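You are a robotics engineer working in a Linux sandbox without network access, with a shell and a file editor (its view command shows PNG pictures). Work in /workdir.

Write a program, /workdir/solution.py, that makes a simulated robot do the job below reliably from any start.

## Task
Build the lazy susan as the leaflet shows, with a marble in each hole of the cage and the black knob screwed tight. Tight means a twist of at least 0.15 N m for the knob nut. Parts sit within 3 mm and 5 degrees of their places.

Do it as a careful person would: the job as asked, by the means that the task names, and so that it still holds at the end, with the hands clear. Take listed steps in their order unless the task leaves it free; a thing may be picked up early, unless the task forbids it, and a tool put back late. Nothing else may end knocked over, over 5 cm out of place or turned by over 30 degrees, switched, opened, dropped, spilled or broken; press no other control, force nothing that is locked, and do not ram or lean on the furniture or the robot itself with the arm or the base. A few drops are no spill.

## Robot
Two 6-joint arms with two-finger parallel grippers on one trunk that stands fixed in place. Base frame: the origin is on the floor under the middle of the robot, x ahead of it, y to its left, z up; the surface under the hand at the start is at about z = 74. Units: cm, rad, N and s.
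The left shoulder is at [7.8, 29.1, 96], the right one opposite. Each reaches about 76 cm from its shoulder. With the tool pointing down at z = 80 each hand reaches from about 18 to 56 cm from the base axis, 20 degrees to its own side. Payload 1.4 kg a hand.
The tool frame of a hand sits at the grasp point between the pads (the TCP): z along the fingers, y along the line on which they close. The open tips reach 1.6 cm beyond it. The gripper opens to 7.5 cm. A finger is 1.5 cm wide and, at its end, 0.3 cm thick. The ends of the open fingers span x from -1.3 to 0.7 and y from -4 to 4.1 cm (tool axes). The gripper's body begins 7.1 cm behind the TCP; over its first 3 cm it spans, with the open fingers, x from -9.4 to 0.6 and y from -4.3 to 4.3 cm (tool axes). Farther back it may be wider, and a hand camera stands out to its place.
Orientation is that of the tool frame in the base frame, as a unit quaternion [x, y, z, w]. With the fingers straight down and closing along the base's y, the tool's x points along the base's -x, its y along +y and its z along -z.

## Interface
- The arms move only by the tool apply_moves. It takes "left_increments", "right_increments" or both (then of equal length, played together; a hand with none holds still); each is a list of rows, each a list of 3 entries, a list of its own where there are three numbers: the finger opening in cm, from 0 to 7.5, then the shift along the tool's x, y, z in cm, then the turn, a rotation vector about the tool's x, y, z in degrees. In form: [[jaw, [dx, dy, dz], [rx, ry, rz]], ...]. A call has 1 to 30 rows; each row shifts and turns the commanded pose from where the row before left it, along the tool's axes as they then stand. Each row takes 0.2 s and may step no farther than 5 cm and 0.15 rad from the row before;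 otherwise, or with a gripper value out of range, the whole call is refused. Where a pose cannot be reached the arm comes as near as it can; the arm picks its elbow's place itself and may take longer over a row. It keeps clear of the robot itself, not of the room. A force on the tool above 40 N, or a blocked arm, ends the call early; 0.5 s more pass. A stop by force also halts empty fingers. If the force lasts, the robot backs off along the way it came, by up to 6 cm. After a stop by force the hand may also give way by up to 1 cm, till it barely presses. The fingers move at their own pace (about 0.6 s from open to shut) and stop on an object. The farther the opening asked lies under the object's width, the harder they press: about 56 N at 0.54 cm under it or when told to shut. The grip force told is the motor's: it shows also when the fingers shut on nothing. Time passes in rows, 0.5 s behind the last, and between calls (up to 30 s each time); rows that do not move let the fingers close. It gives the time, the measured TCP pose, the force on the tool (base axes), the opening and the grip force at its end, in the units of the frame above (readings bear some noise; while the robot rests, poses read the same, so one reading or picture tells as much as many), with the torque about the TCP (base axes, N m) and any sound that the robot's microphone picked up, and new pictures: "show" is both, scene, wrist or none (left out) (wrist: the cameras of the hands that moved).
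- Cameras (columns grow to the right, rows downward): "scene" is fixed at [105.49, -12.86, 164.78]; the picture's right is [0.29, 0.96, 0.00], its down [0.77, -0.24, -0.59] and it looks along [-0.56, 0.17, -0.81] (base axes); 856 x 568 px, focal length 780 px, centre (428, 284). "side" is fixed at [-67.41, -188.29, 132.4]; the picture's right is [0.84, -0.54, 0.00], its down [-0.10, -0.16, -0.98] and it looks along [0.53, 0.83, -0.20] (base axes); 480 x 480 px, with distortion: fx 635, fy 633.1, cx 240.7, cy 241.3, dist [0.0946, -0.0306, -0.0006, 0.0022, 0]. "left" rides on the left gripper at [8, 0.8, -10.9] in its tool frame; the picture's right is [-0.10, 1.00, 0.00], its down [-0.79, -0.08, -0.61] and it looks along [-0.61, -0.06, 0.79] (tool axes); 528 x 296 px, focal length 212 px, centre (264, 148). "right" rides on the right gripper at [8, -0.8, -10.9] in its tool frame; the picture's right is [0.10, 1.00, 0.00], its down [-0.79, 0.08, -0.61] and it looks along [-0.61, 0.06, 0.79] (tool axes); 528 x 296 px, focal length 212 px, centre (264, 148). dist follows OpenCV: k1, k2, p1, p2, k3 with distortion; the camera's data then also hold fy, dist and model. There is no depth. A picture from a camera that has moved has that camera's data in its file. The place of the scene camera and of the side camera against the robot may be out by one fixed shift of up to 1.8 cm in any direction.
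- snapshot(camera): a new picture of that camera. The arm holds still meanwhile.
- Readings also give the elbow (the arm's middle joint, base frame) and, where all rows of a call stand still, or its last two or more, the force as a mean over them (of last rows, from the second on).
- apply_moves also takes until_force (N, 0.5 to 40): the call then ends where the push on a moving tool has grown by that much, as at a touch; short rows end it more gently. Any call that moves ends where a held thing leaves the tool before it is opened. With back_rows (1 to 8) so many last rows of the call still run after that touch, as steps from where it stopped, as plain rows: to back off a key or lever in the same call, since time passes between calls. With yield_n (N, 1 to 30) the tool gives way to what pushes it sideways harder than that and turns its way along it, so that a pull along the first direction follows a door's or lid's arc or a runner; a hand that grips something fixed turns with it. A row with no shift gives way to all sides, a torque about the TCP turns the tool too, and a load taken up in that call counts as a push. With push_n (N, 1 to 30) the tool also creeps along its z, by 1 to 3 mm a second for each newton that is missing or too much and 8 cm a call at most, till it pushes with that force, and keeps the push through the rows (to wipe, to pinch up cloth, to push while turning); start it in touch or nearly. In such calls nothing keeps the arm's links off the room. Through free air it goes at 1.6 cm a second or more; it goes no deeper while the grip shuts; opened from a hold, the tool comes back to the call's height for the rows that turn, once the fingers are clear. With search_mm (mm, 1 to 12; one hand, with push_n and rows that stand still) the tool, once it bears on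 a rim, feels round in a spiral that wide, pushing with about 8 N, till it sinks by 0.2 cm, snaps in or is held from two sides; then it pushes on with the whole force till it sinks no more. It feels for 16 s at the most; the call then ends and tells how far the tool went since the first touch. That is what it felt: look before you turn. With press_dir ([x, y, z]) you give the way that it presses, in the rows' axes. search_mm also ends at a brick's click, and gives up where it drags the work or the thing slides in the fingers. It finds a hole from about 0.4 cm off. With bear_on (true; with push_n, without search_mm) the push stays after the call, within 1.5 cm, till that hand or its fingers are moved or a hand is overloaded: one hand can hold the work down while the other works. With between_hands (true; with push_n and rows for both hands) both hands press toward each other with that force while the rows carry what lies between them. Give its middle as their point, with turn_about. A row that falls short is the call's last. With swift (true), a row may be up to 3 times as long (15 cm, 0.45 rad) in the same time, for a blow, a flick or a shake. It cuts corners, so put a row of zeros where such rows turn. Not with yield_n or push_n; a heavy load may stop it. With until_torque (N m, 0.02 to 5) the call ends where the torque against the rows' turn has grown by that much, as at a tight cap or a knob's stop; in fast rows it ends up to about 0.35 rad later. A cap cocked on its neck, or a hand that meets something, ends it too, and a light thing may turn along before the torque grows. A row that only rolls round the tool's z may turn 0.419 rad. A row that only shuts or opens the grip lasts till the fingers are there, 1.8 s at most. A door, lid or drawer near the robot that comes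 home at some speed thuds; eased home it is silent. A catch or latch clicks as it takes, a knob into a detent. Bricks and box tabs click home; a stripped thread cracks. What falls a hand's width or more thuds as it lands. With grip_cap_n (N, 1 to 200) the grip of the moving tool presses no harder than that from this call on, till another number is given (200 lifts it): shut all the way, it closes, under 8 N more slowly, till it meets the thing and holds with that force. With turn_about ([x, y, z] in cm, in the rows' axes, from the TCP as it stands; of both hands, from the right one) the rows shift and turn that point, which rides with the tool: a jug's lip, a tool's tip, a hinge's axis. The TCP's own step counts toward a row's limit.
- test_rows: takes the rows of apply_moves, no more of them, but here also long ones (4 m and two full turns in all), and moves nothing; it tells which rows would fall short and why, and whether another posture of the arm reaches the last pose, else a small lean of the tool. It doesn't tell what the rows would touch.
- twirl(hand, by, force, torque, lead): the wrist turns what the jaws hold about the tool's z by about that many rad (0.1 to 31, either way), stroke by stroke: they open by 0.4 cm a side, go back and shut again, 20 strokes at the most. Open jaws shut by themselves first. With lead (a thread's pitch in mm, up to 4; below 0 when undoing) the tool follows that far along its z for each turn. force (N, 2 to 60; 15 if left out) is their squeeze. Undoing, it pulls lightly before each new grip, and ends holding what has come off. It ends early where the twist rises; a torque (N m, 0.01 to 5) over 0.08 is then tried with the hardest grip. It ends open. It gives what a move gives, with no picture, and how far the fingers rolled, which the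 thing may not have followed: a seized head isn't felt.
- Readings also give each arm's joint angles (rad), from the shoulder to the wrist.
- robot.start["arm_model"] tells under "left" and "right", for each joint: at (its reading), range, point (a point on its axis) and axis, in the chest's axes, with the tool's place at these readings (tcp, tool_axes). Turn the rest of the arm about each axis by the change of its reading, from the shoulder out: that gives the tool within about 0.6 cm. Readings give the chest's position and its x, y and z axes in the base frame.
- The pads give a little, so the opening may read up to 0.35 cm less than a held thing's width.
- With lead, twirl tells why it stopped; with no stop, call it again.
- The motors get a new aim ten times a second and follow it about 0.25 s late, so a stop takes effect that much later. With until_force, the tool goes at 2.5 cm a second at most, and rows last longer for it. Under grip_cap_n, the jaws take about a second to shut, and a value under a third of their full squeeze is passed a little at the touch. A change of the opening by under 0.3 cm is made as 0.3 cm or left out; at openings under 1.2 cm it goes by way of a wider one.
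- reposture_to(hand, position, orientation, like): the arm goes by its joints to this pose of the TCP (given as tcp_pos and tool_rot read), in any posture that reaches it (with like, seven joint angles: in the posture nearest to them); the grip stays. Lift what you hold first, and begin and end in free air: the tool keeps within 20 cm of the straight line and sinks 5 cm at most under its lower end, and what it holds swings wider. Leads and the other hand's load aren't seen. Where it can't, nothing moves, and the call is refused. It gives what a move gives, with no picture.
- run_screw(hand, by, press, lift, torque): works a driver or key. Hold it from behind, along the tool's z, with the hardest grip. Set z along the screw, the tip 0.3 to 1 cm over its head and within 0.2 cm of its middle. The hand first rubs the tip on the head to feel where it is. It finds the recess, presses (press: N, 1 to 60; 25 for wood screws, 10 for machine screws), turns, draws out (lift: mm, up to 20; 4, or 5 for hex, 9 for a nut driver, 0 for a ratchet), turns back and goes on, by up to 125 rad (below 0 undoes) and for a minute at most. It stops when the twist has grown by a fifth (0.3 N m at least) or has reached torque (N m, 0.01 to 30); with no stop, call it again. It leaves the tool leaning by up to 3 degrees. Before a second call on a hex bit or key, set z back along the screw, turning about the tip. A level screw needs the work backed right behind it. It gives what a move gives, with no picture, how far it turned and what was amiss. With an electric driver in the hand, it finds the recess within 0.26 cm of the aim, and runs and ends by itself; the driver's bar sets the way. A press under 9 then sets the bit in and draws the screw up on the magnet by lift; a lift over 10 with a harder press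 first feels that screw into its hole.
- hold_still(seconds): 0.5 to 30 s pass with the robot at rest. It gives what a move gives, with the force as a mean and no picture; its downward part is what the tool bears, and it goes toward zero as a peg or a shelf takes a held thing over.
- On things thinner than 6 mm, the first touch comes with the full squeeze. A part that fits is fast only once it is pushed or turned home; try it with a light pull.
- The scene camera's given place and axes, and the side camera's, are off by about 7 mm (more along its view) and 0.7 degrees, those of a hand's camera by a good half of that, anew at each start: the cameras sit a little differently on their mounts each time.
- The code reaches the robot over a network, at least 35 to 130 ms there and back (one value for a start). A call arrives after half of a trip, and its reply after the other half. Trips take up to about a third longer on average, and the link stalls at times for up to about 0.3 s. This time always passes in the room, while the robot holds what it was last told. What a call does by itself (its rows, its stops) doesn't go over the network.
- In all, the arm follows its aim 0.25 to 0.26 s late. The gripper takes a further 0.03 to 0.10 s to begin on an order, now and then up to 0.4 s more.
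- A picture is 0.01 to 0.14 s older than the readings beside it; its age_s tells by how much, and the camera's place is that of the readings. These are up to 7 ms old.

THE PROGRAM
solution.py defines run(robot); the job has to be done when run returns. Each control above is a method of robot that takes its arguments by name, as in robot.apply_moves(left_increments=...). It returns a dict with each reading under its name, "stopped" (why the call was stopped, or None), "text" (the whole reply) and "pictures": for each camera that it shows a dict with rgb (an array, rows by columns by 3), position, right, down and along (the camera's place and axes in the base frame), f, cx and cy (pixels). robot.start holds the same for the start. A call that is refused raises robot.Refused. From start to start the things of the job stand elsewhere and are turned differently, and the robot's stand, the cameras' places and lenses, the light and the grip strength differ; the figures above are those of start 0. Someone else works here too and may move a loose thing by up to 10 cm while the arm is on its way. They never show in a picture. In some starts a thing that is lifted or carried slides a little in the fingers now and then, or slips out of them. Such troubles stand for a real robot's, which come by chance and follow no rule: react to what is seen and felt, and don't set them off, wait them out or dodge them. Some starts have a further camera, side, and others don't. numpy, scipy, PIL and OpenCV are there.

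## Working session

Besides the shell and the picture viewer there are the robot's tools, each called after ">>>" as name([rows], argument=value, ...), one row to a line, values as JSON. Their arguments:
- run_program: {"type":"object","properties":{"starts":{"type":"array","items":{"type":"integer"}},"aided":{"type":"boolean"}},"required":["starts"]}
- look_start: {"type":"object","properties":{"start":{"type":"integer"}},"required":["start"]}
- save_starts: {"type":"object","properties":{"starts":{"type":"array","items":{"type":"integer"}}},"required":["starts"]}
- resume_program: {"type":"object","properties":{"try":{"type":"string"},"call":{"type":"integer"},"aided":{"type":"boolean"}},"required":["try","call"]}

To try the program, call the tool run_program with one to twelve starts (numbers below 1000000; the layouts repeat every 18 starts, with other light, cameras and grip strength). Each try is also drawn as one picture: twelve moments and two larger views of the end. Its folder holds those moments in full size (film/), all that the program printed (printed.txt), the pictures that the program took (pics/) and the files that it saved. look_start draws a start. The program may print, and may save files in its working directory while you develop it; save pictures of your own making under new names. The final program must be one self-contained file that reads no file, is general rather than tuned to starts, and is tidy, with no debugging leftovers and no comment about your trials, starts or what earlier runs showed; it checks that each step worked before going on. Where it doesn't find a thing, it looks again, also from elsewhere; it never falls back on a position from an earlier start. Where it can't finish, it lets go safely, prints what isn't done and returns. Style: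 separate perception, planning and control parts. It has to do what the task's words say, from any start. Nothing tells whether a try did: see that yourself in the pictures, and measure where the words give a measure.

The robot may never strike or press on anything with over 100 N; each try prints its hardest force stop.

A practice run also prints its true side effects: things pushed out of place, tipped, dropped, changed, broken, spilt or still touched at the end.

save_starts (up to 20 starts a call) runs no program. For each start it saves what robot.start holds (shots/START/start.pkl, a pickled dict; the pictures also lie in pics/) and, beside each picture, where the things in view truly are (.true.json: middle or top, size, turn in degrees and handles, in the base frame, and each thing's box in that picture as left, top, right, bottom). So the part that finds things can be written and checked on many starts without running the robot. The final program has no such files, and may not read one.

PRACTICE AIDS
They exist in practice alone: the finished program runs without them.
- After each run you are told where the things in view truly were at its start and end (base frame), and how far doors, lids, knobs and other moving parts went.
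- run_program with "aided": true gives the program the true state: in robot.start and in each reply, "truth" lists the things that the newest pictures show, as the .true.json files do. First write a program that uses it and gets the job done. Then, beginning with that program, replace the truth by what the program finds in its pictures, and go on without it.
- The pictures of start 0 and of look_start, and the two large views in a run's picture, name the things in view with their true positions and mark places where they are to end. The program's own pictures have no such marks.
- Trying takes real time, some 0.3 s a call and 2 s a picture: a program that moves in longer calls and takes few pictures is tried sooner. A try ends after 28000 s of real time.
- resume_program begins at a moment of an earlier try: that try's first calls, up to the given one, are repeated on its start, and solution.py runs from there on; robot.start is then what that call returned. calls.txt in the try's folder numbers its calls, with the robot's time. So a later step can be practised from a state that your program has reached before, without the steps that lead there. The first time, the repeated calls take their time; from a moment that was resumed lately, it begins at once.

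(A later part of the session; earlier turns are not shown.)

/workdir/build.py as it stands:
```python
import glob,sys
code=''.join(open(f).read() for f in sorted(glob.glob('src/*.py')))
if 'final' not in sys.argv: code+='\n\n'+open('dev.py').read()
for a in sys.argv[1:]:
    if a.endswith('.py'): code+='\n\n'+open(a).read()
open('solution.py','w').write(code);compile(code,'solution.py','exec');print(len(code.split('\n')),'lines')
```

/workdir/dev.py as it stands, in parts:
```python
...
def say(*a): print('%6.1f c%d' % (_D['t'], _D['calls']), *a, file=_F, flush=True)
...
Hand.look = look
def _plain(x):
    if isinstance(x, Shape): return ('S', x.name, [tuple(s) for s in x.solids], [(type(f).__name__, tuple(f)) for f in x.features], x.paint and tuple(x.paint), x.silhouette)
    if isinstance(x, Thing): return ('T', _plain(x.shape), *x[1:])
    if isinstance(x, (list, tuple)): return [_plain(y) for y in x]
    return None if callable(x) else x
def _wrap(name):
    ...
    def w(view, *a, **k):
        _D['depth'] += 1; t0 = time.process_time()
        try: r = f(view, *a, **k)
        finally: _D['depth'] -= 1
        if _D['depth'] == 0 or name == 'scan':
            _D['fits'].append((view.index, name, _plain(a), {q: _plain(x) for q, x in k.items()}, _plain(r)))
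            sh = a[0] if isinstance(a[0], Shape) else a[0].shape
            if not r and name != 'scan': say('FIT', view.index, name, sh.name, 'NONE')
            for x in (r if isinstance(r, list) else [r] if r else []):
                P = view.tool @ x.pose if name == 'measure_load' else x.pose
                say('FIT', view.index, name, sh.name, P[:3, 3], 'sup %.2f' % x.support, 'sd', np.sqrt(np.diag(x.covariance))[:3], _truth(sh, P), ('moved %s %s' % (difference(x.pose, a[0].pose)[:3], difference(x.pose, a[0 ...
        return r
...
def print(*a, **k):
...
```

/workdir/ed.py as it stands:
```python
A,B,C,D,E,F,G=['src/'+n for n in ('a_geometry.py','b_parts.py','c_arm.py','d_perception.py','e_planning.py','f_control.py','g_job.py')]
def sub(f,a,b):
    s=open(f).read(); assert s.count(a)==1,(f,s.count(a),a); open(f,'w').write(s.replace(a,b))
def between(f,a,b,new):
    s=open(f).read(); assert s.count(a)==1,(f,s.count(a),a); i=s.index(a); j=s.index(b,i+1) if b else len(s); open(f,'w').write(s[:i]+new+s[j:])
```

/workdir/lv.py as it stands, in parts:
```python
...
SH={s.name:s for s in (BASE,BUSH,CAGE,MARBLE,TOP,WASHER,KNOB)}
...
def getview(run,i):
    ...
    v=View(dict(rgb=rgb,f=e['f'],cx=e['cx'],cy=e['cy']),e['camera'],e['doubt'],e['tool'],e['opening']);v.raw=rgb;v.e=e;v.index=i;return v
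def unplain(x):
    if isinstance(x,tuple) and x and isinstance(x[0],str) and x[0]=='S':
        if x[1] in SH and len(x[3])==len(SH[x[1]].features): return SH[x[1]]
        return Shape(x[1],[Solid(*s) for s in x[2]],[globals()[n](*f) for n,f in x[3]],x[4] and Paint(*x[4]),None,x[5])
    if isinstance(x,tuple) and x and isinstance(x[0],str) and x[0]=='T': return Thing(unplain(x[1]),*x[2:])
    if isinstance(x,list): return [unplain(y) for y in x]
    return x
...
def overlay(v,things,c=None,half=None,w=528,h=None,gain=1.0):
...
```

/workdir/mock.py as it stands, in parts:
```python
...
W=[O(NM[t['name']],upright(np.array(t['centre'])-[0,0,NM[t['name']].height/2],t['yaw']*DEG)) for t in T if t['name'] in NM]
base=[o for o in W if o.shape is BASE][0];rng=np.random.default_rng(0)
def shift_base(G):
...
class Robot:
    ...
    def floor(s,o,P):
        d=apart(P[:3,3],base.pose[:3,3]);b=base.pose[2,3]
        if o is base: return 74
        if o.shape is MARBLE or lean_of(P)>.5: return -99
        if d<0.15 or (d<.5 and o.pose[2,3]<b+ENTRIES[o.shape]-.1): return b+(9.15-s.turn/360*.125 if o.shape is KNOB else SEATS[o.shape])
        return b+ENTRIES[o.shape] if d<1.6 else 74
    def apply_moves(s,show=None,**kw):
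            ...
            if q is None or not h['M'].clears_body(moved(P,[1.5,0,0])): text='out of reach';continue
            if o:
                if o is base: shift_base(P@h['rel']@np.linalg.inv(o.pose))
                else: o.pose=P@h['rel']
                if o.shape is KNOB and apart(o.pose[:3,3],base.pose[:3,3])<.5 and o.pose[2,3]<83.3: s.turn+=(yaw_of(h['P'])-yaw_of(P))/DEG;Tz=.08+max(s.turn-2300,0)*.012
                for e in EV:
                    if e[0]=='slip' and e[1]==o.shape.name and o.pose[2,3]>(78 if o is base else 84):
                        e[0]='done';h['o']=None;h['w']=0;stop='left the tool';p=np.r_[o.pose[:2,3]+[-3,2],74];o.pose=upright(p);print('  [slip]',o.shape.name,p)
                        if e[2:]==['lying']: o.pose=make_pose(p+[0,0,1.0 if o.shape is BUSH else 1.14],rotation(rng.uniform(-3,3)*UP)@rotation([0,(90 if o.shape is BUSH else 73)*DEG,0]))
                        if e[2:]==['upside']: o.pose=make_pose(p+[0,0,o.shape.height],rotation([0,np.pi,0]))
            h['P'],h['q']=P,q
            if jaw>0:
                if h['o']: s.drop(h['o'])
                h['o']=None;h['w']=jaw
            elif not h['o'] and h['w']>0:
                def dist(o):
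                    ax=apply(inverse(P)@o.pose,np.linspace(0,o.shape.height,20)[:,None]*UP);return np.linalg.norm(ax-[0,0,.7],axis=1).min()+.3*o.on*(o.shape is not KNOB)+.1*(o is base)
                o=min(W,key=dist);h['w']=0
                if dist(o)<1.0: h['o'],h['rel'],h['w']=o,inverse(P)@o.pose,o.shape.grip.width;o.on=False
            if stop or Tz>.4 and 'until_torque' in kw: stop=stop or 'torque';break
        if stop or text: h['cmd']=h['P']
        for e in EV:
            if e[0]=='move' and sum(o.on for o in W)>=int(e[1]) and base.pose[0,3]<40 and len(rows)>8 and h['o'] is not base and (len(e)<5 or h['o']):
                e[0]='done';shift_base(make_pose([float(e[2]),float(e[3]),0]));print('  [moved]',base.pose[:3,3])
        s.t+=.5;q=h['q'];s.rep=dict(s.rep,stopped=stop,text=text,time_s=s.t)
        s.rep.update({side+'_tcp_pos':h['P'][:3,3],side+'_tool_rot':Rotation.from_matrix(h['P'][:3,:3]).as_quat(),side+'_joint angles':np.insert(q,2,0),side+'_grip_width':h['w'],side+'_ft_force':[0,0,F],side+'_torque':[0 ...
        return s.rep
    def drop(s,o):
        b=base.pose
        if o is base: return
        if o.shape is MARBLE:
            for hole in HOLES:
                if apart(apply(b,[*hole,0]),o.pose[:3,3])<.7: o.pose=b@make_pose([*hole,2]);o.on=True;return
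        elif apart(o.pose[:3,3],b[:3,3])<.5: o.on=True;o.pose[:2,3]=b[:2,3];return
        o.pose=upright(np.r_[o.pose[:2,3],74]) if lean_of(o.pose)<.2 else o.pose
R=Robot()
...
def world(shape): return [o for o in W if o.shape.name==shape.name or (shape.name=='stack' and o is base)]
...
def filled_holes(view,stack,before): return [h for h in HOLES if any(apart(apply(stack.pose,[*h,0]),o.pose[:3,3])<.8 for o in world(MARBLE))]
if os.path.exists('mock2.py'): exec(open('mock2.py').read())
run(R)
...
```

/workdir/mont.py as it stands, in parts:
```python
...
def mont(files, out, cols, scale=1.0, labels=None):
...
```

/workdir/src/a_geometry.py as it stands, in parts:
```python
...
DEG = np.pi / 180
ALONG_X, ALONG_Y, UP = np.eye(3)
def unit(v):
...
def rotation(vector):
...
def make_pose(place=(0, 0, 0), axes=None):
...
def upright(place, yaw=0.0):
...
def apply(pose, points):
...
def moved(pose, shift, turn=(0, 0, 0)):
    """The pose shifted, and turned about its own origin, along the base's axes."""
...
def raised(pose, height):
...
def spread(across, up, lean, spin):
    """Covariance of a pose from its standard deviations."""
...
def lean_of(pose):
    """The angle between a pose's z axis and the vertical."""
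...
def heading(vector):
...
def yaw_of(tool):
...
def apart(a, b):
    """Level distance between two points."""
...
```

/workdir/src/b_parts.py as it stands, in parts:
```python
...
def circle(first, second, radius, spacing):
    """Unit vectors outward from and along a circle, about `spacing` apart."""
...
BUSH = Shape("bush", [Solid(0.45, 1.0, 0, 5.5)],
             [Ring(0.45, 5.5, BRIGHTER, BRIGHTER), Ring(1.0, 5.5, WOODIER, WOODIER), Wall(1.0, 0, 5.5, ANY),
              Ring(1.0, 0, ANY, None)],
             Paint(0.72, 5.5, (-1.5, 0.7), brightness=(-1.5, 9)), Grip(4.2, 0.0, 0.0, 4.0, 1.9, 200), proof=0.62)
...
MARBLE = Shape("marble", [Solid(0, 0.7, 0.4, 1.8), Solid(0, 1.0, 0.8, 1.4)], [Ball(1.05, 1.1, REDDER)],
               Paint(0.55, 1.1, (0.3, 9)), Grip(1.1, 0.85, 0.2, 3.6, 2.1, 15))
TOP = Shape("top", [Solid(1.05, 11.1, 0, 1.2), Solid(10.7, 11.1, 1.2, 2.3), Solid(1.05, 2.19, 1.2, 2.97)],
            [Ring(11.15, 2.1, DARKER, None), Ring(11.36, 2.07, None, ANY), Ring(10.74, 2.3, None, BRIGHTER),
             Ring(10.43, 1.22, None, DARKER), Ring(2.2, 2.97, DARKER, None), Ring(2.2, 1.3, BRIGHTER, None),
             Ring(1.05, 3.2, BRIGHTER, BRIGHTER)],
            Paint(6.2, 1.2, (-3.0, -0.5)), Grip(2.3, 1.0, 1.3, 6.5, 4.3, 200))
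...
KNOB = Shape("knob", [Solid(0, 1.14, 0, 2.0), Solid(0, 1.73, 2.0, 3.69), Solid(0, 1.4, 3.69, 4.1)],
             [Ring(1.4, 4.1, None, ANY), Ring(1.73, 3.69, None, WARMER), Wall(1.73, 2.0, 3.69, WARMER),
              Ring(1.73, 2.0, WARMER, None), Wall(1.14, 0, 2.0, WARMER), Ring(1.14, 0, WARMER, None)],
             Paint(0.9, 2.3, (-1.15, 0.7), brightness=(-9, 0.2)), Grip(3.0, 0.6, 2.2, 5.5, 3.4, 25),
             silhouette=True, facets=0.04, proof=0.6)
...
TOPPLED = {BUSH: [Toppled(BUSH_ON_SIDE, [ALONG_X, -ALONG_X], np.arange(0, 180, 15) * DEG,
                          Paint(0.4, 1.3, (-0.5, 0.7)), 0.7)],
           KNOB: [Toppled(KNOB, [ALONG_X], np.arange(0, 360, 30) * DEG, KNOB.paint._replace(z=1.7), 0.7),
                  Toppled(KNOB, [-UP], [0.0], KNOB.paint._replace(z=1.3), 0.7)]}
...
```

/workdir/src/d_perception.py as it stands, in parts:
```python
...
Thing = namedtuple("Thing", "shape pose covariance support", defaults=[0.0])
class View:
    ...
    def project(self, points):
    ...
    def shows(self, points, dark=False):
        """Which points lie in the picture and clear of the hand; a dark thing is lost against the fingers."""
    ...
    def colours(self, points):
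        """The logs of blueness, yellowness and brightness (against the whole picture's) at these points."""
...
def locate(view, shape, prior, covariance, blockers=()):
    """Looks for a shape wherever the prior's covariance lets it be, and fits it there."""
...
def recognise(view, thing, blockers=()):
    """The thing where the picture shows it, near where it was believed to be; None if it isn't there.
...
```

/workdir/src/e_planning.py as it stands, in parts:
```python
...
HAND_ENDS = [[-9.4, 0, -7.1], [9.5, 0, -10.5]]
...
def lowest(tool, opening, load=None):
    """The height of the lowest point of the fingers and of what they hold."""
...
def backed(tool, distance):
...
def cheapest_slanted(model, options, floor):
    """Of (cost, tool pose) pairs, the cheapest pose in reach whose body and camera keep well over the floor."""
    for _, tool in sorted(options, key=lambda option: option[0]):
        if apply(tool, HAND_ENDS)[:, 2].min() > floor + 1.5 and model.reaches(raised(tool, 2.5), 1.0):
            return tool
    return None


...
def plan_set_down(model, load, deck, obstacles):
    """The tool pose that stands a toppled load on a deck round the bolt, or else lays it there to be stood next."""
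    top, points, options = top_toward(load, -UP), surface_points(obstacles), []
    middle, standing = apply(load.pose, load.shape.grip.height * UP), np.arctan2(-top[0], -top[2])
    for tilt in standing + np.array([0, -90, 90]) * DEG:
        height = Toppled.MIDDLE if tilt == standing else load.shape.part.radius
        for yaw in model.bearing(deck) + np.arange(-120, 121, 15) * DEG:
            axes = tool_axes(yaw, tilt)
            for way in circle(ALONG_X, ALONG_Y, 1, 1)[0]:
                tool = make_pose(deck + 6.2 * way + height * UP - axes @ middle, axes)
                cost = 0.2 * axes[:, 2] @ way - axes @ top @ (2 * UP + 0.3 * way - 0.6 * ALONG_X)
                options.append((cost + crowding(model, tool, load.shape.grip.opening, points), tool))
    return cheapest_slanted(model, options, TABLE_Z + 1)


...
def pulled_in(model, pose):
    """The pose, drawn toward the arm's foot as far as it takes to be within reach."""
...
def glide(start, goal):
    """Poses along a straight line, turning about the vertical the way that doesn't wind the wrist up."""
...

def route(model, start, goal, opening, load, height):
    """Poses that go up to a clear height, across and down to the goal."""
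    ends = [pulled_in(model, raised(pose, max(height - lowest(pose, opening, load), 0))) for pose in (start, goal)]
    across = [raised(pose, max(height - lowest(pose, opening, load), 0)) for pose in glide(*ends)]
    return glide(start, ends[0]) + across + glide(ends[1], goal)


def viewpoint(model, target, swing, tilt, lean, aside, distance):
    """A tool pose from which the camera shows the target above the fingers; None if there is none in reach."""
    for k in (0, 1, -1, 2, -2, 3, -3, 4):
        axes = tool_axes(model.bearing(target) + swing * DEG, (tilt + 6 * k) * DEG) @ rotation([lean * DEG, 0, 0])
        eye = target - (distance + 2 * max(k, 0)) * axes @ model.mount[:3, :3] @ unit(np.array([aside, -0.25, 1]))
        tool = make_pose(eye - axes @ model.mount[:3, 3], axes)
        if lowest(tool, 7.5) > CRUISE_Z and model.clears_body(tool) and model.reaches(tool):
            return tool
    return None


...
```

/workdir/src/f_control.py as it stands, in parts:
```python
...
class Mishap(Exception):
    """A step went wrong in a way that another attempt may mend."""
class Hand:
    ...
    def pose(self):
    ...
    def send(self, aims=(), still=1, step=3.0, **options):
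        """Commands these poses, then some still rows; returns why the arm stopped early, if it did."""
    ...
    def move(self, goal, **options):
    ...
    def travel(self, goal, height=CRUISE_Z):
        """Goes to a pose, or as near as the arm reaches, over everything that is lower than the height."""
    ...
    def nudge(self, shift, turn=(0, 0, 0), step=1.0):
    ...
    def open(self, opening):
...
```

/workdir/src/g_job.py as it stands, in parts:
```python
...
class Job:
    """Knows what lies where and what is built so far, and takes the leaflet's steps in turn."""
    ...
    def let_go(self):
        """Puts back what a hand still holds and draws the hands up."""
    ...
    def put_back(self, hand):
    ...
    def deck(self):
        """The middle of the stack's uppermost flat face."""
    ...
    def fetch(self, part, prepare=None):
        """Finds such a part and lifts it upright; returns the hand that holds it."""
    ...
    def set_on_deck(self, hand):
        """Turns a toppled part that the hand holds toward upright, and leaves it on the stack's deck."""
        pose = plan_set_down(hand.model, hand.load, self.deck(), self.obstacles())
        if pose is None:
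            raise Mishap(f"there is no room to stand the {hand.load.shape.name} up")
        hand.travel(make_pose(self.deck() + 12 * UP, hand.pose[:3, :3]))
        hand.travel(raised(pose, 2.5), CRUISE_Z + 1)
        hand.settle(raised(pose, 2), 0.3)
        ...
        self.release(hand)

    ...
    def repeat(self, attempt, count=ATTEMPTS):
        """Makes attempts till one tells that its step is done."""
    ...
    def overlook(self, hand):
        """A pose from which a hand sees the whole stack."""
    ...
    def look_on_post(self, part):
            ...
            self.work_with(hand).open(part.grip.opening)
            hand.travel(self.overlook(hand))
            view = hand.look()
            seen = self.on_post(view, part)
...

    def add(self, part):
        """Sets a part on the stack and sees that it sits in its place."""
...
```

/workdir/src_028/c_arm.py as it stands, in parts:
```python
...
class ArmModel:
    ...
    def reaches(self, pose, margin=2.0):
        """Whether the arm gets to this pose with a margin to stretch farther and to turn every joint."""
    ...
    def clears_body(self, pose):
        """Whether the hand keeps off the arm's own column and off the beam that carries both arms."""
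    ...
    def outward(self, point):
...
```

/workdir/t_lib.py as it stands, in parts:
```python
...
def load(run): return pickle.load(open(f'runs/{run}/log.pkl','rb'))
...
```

```bash
cd /workdir && cat > z2.py <<'E'
from lv import *
ims=[];S=TOPPLED[BUSH][0]
for i in (48,49,60,61,68,69):
    v=getview('028_start3021',i);out=[]
    for lean in (.5,4,10):
        f=recognise(v,Thing(S,upright([69.8,-54.2,74.7],155*DEG),spread(.5,.5,lean*DEG,15*DEG))) or locate(v,S,upright([69.8,-54.2,74.7],155*DEG),spread(.5,.5,lean*DEG,15*DEG))
        out.append((apply(f.pose,UP),round(heading(f.pose[:3,0])/DEG),round(np.arcsin(f.pose[2,0])/DEG),round(f.support,2)))
    print(i,out,v.colours(apply(f.pose,.4*circle(ALONG_X,ALONG_Y,1,1)[0]+1.3*UP))[0])
    ims.append(overlay(v,[f],v.project(np.array([69.3,-54.3,76.1])),30,400))
mont(ims,'v/lv.png',3,1,[str(i) for i in range(len(ims))])
E
python z2.py | sed 's/array//g; s/np.float64//g'; tail -30 runs/028_start3021/printed.txt; ls runs/028_start3021/film | head -30
```

```text
48 [(([ 69.22, -54.41,  74.78]), 149, 0, (0.69)), (([ 69.28, -54.44,  74.84]), 150, -2, (0.72)), (([ 69.31, -54.46,  74.94]), 150, -5, (0.73))] [-0.73 -0.74 -0.66 -0.66 -0.47 -0.16 -0.2  -0.07 -0.22 -0.36]
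49 [(([ 69.92, -54.36,  75.67]), 152, 0, (0.88)), (([ 69.94, -54.38,  75.84]), 152, -6, (0.89)), (([ 70.03, -54.42,  75.78]), 152, -7, (0.84))] [-0.12 -0.21 -0.24 -0.28 -0.11 -0.02 -0.03 -0.14 -0.13 -0.03]
60 [(([ 70.14, -55.01,  75.05]), 147, 0, (0.71)), (([ 69.91, -54.72,  75.66]), 149, -9, (0.78)), (([ 70.03, -54.82,  75.57]), 149, -10, (0.81))] [-0.22 -0.37 -0.33 -0.34 -0.29 -0.02 -0.01 -0.1  -0.09 -0.02]
61 [(([ 70.13, -54.1 ,  75.49]), 158, 0, (0.78)), (([ 70.23, -54.25,  75.72]), 154, -7, (0.9)), (([ 70.35, -54.25,  75.66]), 153, -8, (0.9))] [-0.14 -0.25 -0.35 -0.19 -0.1  -0.09 -0.15 -0.15 -0.15 -0.11]
68 [(([ 69.44, -54.58,  74.49]), 154, 0, (0.42)), (([ 69.42, -54.56,  74.49]), 153, 1, (0.44)), (([ 69.42, -54.55,  74.5 ]), 153, 0, (0.44))] [-0.87 -0.96 -0.3  -0.17 -0.23 -0.28 -0.37 -0.57 -0.35 -0.26]
69 [(([ 69.99, -53.95,  75.52]), 155, -1, (0.68)), (([ 69.92, -54.15,  75.78]), 150, -7, (0.77)), (([ 69.98, -54.15,  75.75]), 150, -7, (0.8))] [-0.42 -0.39 -0.31 -0.39 -0.41 -0.19 -0.03 -0.01 -0.03 -0.23]
Trying again: the bush slipped out of the fingers.
Stopped: no bush is to be found within reach. Not done: the bush on the bolt, the cage on the bush, a marble in each hole, the top on the marbles, the washer on the bolt, the knob screwed tight.
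00_0s.png
01_28s.png
02_47s.png
03_73s.png
04_97s.png
05_116s.png
06_144s.png
07_174s.png
08_232s.png
09_291s.png
10_343s.png
11_428s.png
```

View /workdir/v/lv.png

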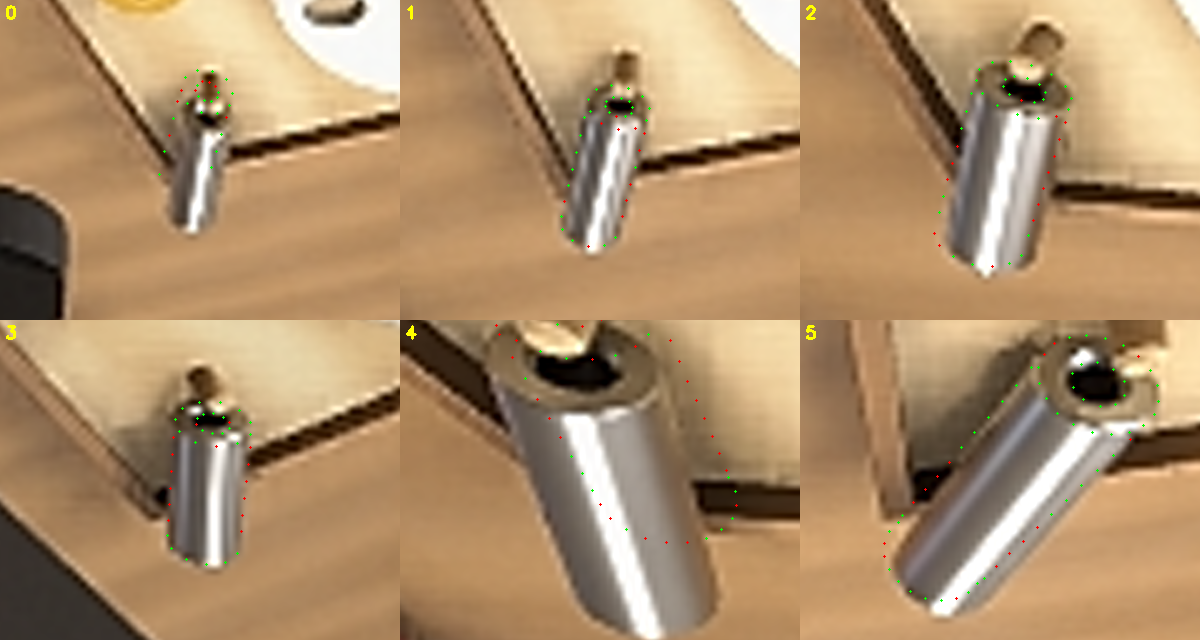

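```bash
cd /workdir && python - <<'E'
from ed import *
sub('dev.py',"def _plain(x):\n","def _plain(x):\n    if isinstance(x, Toppled): return ('P', x.name, TOPPLED[BUSH if x.name == 'bush' else KNOB].index(x))\n")
sub('dev.py',"say('FIT', view.index, name, sh.name, P[:3, 3],","say('FIT', view.index, name, sh.name + ('~%.0f' % (heading(P[:3, 0]) / DEG) if isinstance(sh, Toppled) and sh.tops[0][0] else '~~' if isinstance(sh, Toppled) else ''), P[:3, 3],")
sub('lv.py',"def unplain(x):\n","def unplain(x):\n    if isinstance(x,tuple) and x and isinstance(x[0],str) and x[0]=='P': return TOPPLED[SH[x[1]]][x[2]]\n")
sub('mock.py',"(90 if o.shape is BUSH else 73)*DEG","90*DEG")
sub('mock.py',"1.0 if o.shape is BUSH else 1.14","1.0 if o.shape is BUSH else 1.73")
sub('mock.py',"rng=np.random.default_rng(0)","rng=np.random.default_rng(int(os.environ.get('SEED',0)))")
sub('mock.py',"        o.pose=upright(np.r_[o.pose[:2,3],74]) if lean_of(o.pose)<.2 else o.pose",
"""        if o.shape is BUSH and lean_of(o.pose)>2.9: o.pose=o.pose@make_pose(5.5*UP,rotation([np.pi,0,0]))
        z=74+((5.4 if any(x.on and x.shape is TOP for x in W) else 2) if apart(o.pose[:3,3],b[:3,3])<9.5 else 0)
        print('  [set down]',o.shape.name,o.pose[:3,3]-b[:3,3],o.pose[:3,2])
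        o.pose=upright(np.r_[o.pose[:2,3],z]) if lean_of(o.pose)<.2 else make_pose(np.r_[o.pose[:2,3],z+o.shape.radius],o.pose[:3,:3])""")
sub('mock.py',"if o.shape is MARBLE or lean_of(P)>.5: return -99","if o.shape is MARBLE or lean_of(P)>.5: return -99\n        if 3<d<9: return b+(5.4 if any(x.on and x.shape is TOP for x in W) else 2)")
sub('mock.py',"if dist(o)<1.0: h['o']","if dist(o)<1.0 and abs(o.pose[2,2])<.3:\n                    a=o.pose[:3,2];y=P[:3,1];m=apply(o.pose,2.8*UP);n=unit(a-(a@y)*y);o.pose=make_pose(m)@make_pose(0,rotation(unit(np.cross(a,n))*np.arccos(min(1,a@n))))@make_pose(-m)@o.pose;print('  [grip lying] skew %.2f yaw %.0f tilt %.0f'%(a@y,yaw_of(P)/DEG,np.arcsin(-P[2,0])/DEG))\n                if dist(o)<1.0: h['o']")
open('mock2.py','w').write('''
def as_toppled(o,shape):
    a=o.pose[:3,2];m=apply(o.pose,2.8*UP)
    if abs(a[2]-shape.tops[0][2])<.3: return Thing(shape,upright(m-shape.grip.height*UP,heading(a)),spread(.1,.1,.003,.01),.95)
_loc,_scan=locate,scan
def locate(view,shape,prior,cov,blockers=()):
    if not isinstance(shape,Toppled): return _loc(view,shape,prior,cov)
    t=as_toppled(world(shape)[0],shape)
    return t if t and apart(t.pose[:3,3],prior[:3,3])<2 else Thing(shape,prior,cov,0)
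def scan(view,shape,place,reach,rise=.5,blockers=(),**k):
    if not isinstance(shape,Toppled): return _scan(view,shape,place,reach)
    t=as_toppled(world(shape)[0],shape)
    return [t] if t and apart(t.pose[:3,3],place)<reach and abs(t.pose[2,3]-place[2])<2 and view.shows(t.pose[None,:3,3])[0] else []
''')
E
python build.py final; nproc
for s in 0 1 2 3; do (SEED=$s python mock.py $((s*3+1)) slip:bush:lying slip:knob:lying > /tmp/m$s.txt 2>&1 &) ; done; python mock.py 5 slip:knob:upside > /tmp/m4.txt 2>&1; sleep 25; tail -n 14 /tmp/m?.txt
```

```text
1824 lines
2
==> /tmp/m0.txt <==
  [slip] bush [ 62.51 -49.99  74.  ]
Trying again: the bush slipped out of the fingers.
  [grip lying] skew -0.04 yaw -25 tilt 40
  [set down] bush [-0.18 -6.06  2.  ] [ 0.01 -0.    1.  ]
  [slip] knob [ 38.52 -55.09  74.  ]
Trying again: the knob slipped out of the fingers.
Trying again: a pose is out of the right arm's reach.
Trying again: a pose is out of the right arm's reach.
Trying again: a pose is out of the right arm's reach.
Trying again: a pose is out of the right arm's reach.
Stopped: 5 attempts weren't enough. Not done: the knob screwed tight.
t 790 calls 558 on: ['bu', 'ca', 'ma', 'ma', 'ma', 'ma', 'ma', 'ma', 'to', 'wa'] base [35.01  1.47 74.  ] turn 0

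==> /tmp/m1.txt <==
  [grip lying] skew -0.00 yaw -61 tilt 40
Trying again: a pose is out of the right arm's reach.
  [set down] bush [ 29.56 -40.31   0.67] [ 0.49 -0.87 -0.  ]
  [grip lying] skew -0.00 yaw -61 tilt 40
Trying again: a pose is out of the right arm's reach.
  [set down] bush [ 29.56 -40.31   0.67] [ 0.49 -0.87 -0.  ]
  [grip lying] skew -0.00 yaw -61 tilt 40
Trying again: a pose is out of the right arm's reach.
  [set down] bush [ 29.56 -40.31   0.67] [ 0.49 -0.87 -0.  ]
  [grip lying] skew -0.00 yaw -61 tilt 40
Trying again: a pose is out of the right arm's reach.
  [set down] bush [ 29.56 -40.31   0.67] [ 0.49 -0.87 -0.  ]
Stopped: 6 attempts weren't enough. Not done: the bush on the bolt, the cage on the bush, a marble in each hole, the top on the marbles, the washer on the bolt, the knob screwed tight.
t 458 calls 286 on: [] base [32. -0. 74.] turn 0

==> /tmp/m2.txt <==
  [grip lying] skew -0.01 yaw 69 tilt -32
Trying again: a pose is out of the right arm's reach.
  [set down] knob [ 12.8 -30.3   1.4] [0.35 0.93 0.  ]
  [grip lying] skew 0.00 yaw 69 tilt -32
Trying again: a pose is out of the right arm's reach.
  [set down] knob [ 12.8 -30.3   1.4] [ 0.35  0.93 -0.  ]
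  [grip lying] skew 0.00 yaw 69 tilt -32
Trying again: a pose is out of the right arm's reach.
  [set down] knob [ 12.8 -30.3   1.4] [ 0.35  0.93 -0.  ]
  [grip lying] skew 0.00 yaw 69 tilt -32
Trying again: a pose is out of the right arm's reach.
  [set down] knob [ 12.8 -30.3   1.4] [ 0.35  0.93 -0.  ]
Stopped: 5 attempts weren't enough. Not done: the knob screwed tight.
t 838 calls 618 on: ['bu', 'ca', 'ma', 'ma', 'ma', 'ma', 'ma', 'ma', 'to', 'wa'] base [30.03 -0.01 74.  ] turn 0

==> /tmp/m3.txt <==
  [slip] bush [ 62.45 -40.    74.  ]
Trying again: the bush slipped out of the fingers.
  [grip lying] skew -0.47 yaw 23 tilt 48
  [set down] bush [-3.62 -4.97  2.  ] [0.02 0.   1.  ]
  [slip] knob [ 47.96 -41.99  74.  ]
Trying again: the knob slipped out of the fingers.
  [grip lying] skew -0.01 yaw 29 tilt 40
  [set down] knob [ 3.6  -4.99  5.4 ] [0.02 0.01 1.  ]
The lazy susan is built.
t 1156 calls 786 on: ['bu', 'ca', 'ma', 'ma', 'ma', 'ma', 'ma', 'ma', 'to', 'wa', 'kn'] base [31.03 -1.47 74.  ] turn 2330

==> /tmp/m4.txt <==
  [slip] knob [ 20.64 -36.83  74.  ]
Trying again: the knob slipped out of the fingers.
  [set down] knob [-1.8   3.01  5.75] [-0.71  0.7   0.01]
  [grip lying] skew -0.03 yaw -47 tilt 24
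  [set down] knob [-0.08 -6.15  5.4 ] [ 0.01 -0.01  1.  ]
The lazy susan is built.
t 1157 calls 783 on: ['bu', 'ca', 'ma', 'ma', 'ma', 'ma', 'ma', 'ma', 'to', 'wa', 'kn'] base [30.   -6.03 74.  ] turn 2330
```

```bash
cd /workdir && python - <<'E'
from ed import *
between(E,'def route(model','def viewpoint(','''def route(model, start, goal, opening, load, height):
    """Poses that go up to a clear height, across and down to the goal."""
    def clear(pose):
        return pulled_in(model, raised(pose, max(height - lowest(pose, opening, load), 0)))

    first, last = clear(start), clear(goal)
    return glide(start, first) + [clear(pose) for pose in glide(first, last)] + glide(last, goal)


''')
sub(E,'''        if apply(tool, HAND_ENDS)[:, 2].min() > floor + 1.5 and model.reaches(raised(tool, 2.5), 1.0):
            return tool''','''        on_the_way = raised(tool, 2.5), backed(tool, 9.5)
        if apply(tool, HAND_ENDS)[:, 2].min() > floor + 1.5 and all(model.reaches(p, 1.0) for p in on_the_way):
            return tool''')
sub(G,'''        hand.travel(make_pose(self.deck() + 12 * UP, hand.pose[:3, :3]))
''','''        hand.travel(self.overlook(hand))
''')
E
python build.py final
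cat > mm.sh <<'E'
#!/bin/bash
# mm.sh "seed layout events" ... : two mocks at a time
printf '%s\n' "$@" | xargs -P2 -I{} bash -c 'set -- {}; s=$1; shift; o=$(SEED=$s OMP_NUM_THREADS=1 python mock.py "$@" 2>&1 | cut -c1-130 | uniq -c | tail -n 12); echo "== $s $*"; echo "$o"'
E
chmod +x mm.sh; ./mm.sh "0 1 slip:knob:lying slip:bush:lying" "1 4 slip:bush:lying slip:knob:lying" "2 7 slip:bush:lying slip:knob:lying" "4 2 slip:bush:lying slip:knob:lying" "5 3 slip:bush:lying slip:knob:lying" "6 8 slip:bush:lying slip:knob:upside" "7 9 slip:bush:lying slip:knob:lying" "8 12 slip:bush:lying slip:knob:lying"
```

```text
1827 lines
== 0 1 slip:knob:lying slip:bush:lying
      1   [slip] bush [ 62.51 -49.99  74.  ]
      1 Trying again: the bush slipped out of the fingers.
      1   [grip lying] skew -0.04 yaw -25 tilt 40
      1   [set down] bush [-0.18 -6.06  2.  ] [ 0.01 -0.    1.  ]
      1   [slip] knob [ 38.52 -55.09  74.  ]
      1 Trying again: the knob slipped out of the fingers.
      1   [grip lying] skew -0.07 yaw 49 tilt 40
      1   [set down] knob [-0.14 -6.16  5.4 ] [0.01 0.   1.  ]
      1 The lazy susan is built.
      1 t 1166 calls 787 on: ['bu', 'ca', 'ma', 'ma', 'ma', 'ma', 'ma', 'ma', 'to', 'wa', 'kn'] base [35.01  1.47 74.  ] turn 2330
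== 1 4 slip:bush:lying slip:knob:lying
      1   [slip] bush [ 62.51 -39.99  74.  ]
      1 Trying again: the bush slipped out of the fingers.
      1   [grip lying] skew -0.35 yaw -61 tilt 40
      1   [set down] bush [ 5.83 -1.8   0.67] [0.01 0.   1.  ]
      1   [slip] knob [ 40.92 -37.09  74.  ]
      1 Trying again: the knob slipped out of the fingers.
      1   [grip lying] skew -0.03 yaw -44 tilt -8
      1   [set down] knob [-3.14  1.37  5.58] [-0.98  0.19  0.  ]
      1   [grip lying] skew -0.02 yaw -12 tilt 24
      1   [set down] knob [3.53 5.06 5.4 ] [ 0.01 -0.    1.  ]
      1 The lazy susan is built.
      1 t 1203 calls 818 on: ['bu', 'ca', 'ma', 'ma', 'ma', 'ma', 'ma', 'ma', 'to', 'wa', 'kn'] base [32. -0. 74.] turn 2330
== 2 7 slip:bush:lying slip:knob:lying
      1   [slip] bush [ 62.5 -30.   74. ]
      1 Trying again: the bush slipped out of the fingers.
      1   [grip lying] skew -0.03 yaw -44 tilt 40
      1   [set down] bush [ 3.5  -5.07  0.49] [0.01 0.   1.  ]
      1   [slip] knob [ 42.82 -30.3   74.  ]
      1 Trying again: the knob slipped out of the fingers.
      1   [grip lying] skew -0.01 yaw 69 tilt -24
      1   [set down] knob [ 0.02 -6.21  5.4 ] [0.02 0.   1.  ]
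      1 The lazy susan is built.
      1 t 1146 calls 788 on: ['bu', 'ca', 'ma', 'ma', 'ma', 'ma', 'ma', 'ma', 'to', 'wa', 'kn'] base [30.03 -0.01 74.  ] turn 2330
== 4 2 slip:bush:lying slip:knob:lying
      1   [slip] bush [ 62.44 -39.94  74.  ]
      1 Trying again: the bush slipped out of the fingers.
      1   [grip lying] skew -0.01 yaw 34 tilt 40
      1   [set down] bush [ 3.53 -4.61  0.67] [0.02 0.   1.  ]
      1   [slip] knob [ 22.87 -30.88  74.  ]
      1 Trying again: the knob slipped out of the fingers.
      4 Trying again: the right arm stopped: out of reach.
      1 Stopped: 5 attempts weren't enough. Not done: the knob screwed tight.
      1 t 952 calls 664 on: ['bu', 'ca', 'ma', 'ma', 'ma', 'ma', 'ma', 'ma', 'to', 'wa'] base [31.99 -1.53 74.  ] turn 0
== 5 3 slip:bush:lying slip:knob:lying
      1   [slip] bush [ 62.51 -30.    74.  ]
      1 Trying again: the bush slipped out of the fingers.
      1   [grip lying] skew -0.06 yaw -56 tilt 40
      1   [set down] bush [ 3.66 -5.05  0.43] [ 0. -0.  1.]
      1   [slip] knob [ 40.82 -29.5   74.  ]
      1 Trying again: the knob slipped out of the fingers.
      1   [grip lying] skew 0.12 yaw -62 tilt -24
      1   [set down] knob [ 0.05 -6.25  5.4 ] [0.   0.01 1.  ]
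      1 The lazy susan is built.
      1 t 1147 calls 786 on: ['bu', 'ca', 'ma', 'ma', 'ma', 'ma', 'ma', 'ma', 'to', 'wa', 'kn'] base [30.01  1.63 74.  ] turn 2330
== 6 8 slip:bush:lying slip:knob:upside
      1   [slip] bush [ 61.57 -34.89  74.  ]
      1 Trying again: the bush slipped out of the fingers.
      1   [grip lying] skew 0.28 yaw 64 tilt 40
      1   [set down] bush [ 0.04 -6.34  0.59] [0.01 0.01 1.  ]
      1   [slip] knob [ 31.54 -34.41  74.  ]
      1 Trying again: the knob slipped out of the fingers.
      1   [set down] knob [-1.3  -6.49  5.4 ] [-0.82  0.57  0.  ]
      1   [grip lying] skew -0.04 yaw -37 tilt 23
      1   [set down] knob [3.62 5.04 5.4 ] [0.01 0.   1.  ]
      1 The lazy susan is built.
      1 t 1210 calls 822 on: ['bu', 'ca', 'ma', 'ma', 'ma', 'ma', 'ma', 'ma', 'to', 'wa', 'kn'] base [30.03  5.94 74.  ] turn 2330
== 7 9 slip:bush:lying slip:knob:lying
      1   [slip] bush [ 62.51 -39.99  74.  ]
      1 Trying again: the bush slipped out of the fingers.
      1   [grip lying] skew -0.02 yaw -60 tilt 40
      1   [set down] bush [ 3.62 -5.09  0.5 ] [0.01 0.   1.  ]
      1   [slip] knob [ 41.63 -45.19  74.  ]
      1 Trying again: the knob slipped out of the fingers.
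      1   [grip lying] skew -0.04 yaw -61 tilt -8
      1   [set down] knob [-3.13  1.46  5.62] [-0.99  0.17  0.01]
      1   [grip lying] skew -0.01 yaw -10 tilt 24
      1   [set down] knob [3.55 5.03 5.4 ] [ 0.01 -0.    1.  ]
      1 The lazy susan is built.
      1 t 1199 calls 815 on: ['bu', 'ca', 'ma', 'ma', 'ma', 'ma', 'ma', 'ma', 'to', 'wa', 'kn'] base [30.03 -1.46 74.  ] turn 2330
== 8 12 slip:bush:lying slip:knob:lying
      1   [slip] bush [ 61.41 -34.87  74.  ]
      1 Trying again: the bush slipped out of the fingers.
      1   [grip lying] skew 0.00 yaw 45 tilt 40
      1   [set down] bush [ 3.52 -4.74  0.72] [0.01 0.   1.  ]
      1   [slip] knob [ 36.46 -34.39  74.  ]
      1 Trying again: the knob slipped out of the fingers.
      1   [grip lying] skew -0.04 yaw 71 tilt 40
      1   [set down] knob [ 3.58 -5.05  5.4 ] [0.01 0.01 1.  ]
      1 The lazy susan is built.
      1 t 1171 calls 802 on: ['bu', 'ca', 'ma', 'ma', 'ma', 'ma', 'ma', 'ma', 'to', 'wa', 'kn'] base [29.97  4.54 74.  ] turn 2330
```

```bash
cd /workdir && python - <<'E'
from ed import *
sub(E,'''        on_the_way = raised(tool, 2.5), backed(tool, 9.5)
        if apply(tool, HAND_ENDS)[:, 2].min() > floor + 1.5 and all(model.reaches(p, 1.0) for p in on_the_way):
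            return tool''','''        if apply(tool, HAND_ENDS)[:, 2].min() > floor + 1.5 and all(
                model.clears_body(p) and model.reaches(p, 1.0) for p in (tool, raised(tool, 2.5), backed(tool, 9.5))):
            return tool''')
sub(E,"0.3 * way - 0.6 * ALONG_X)","0.2 * way - 0.6 * model.outward(deck))")
E
cat > x_drop.py <<'E'
# ---- provoked drops
_dropped = set()
_lu = Job.line_up
def _drop(s, hand):
    sh = hand.load.shape
    if sh in (BUSH, KNOB) and sh not in _dropped:
        _dropped.add(sh); rng = np.random.default_rng(int(abs(hand.pose[0, 3]) * 1e4) % 9973)
        hand.move(moved(hand.pose, np.r_[rng.uniform(-1.2, .6), rng.uniform(-1, 1), rng.uniform(2, 5)], np.r_[rng.uniform(-.2, .2, 2) * (sh is KNOB), 0]))
        hand.load = None; hand.opening = sh.grip.width + 1.5
        hand.nudge(4 * UP, step=3.0); hand.send(still=5)
        raise Mishap('provoked drop of ' + sh.name)
def line_up(s, hand):
    _drop(s, hand); _lu(s, hand)
Job.line_up = line_up
E
cat > x_short.py <<'E'
def _steps(s):
    def knob():
        hand = s.fetch(KNOB); _drop(s, hand); say('PRINT knob held upright'); s.put_back(hand); return True
    def bush():
        try: s.add(BUSH); say('PRINT bush seated')
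        except Unfinished as e: print('bush:', e); s.let_go()
    return [('base', s.place_base), ('bush', bush), ('knob', lambda: s.repeat(knob))]
Job.steps = _steps
E
python build.py final; ./mm.sh "4 2 slip:knob:lying" "8 1 slip:knob:upside"; python build.py x_drop.py x_short.py; HOOKS=1 python mock.py 3 | tail; rm -f say.txt log.pkl
```

```text
1827 lines
== 4 2 slip:knob:lying
      1   [slip] knob [ 22.87 -30.87  74.  ]
      1 Trying again: the knob slipped out of the fingers.
      1   [grip lying] skew 0.16 yaw 19 tilt -9
      1   [set down] knob [-2.21 -2.34  5.58] [-0.46 -0.89 -0.  ]
      1   [grip lying] skew 0.04 yaw 65 tilt 39
      1   [set down] knob [ 3.73 -5.28  5.4 ] [0.02 0.01 1.  ]
      1 The lazy susan is built.
      1 t 1120 calls 770 on: ['bu', 'ca', 'ma', 'ma', 'ma', 'ma', 'ma', 'ma', 'to', 'wa', 'kn'] base [31.99 -1.53 74.  ] turn 2330
== 8 1 slip:knob:upside
      1   [slip] knob [ 38.45 -55.04  74.  ]
      1 Trying again: the knob slipped out of the fingers.
      1   [set down] knob [-1.49 -6.98  5.51] [-0.73  0.68  0.  ]
      1   [grip lying] skew -0.02 yaw -44 tilt 32
      1   [set down] knob [ 0.1  -6.23  5.4 ] [0.01 0.   1.  ]
      1 The lazy susan is built.
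      1 t 1114 calls 753 on: ['bu', 'ca', 'ma', 'ma', 'ma', 'ma', 'ma', 'ma', 'to', 'wa', 'kn'] base [35.    1.65 74.  ] turn 2330
1928 lines
  [set down] bush [ 34.28 -34.51   7.79] [0. 0. 1.]
Trying again: provoked drop of bush.
  [set down] knob [ 13.47 -32.76   8.75] [-0.03 -0.18  0.98]
Trying again: provoked drop of knob.
  [set down] knob [ 13.47 -32.76   0.  ] [-0.  0.  1.]
The lazy susan is built.
t 358 calls 242 on: ['bu'] base [30.01  1.55 74.  ] turn 0
<string>:1853: RuntimeWarning: invalid value encountered in arccos
```

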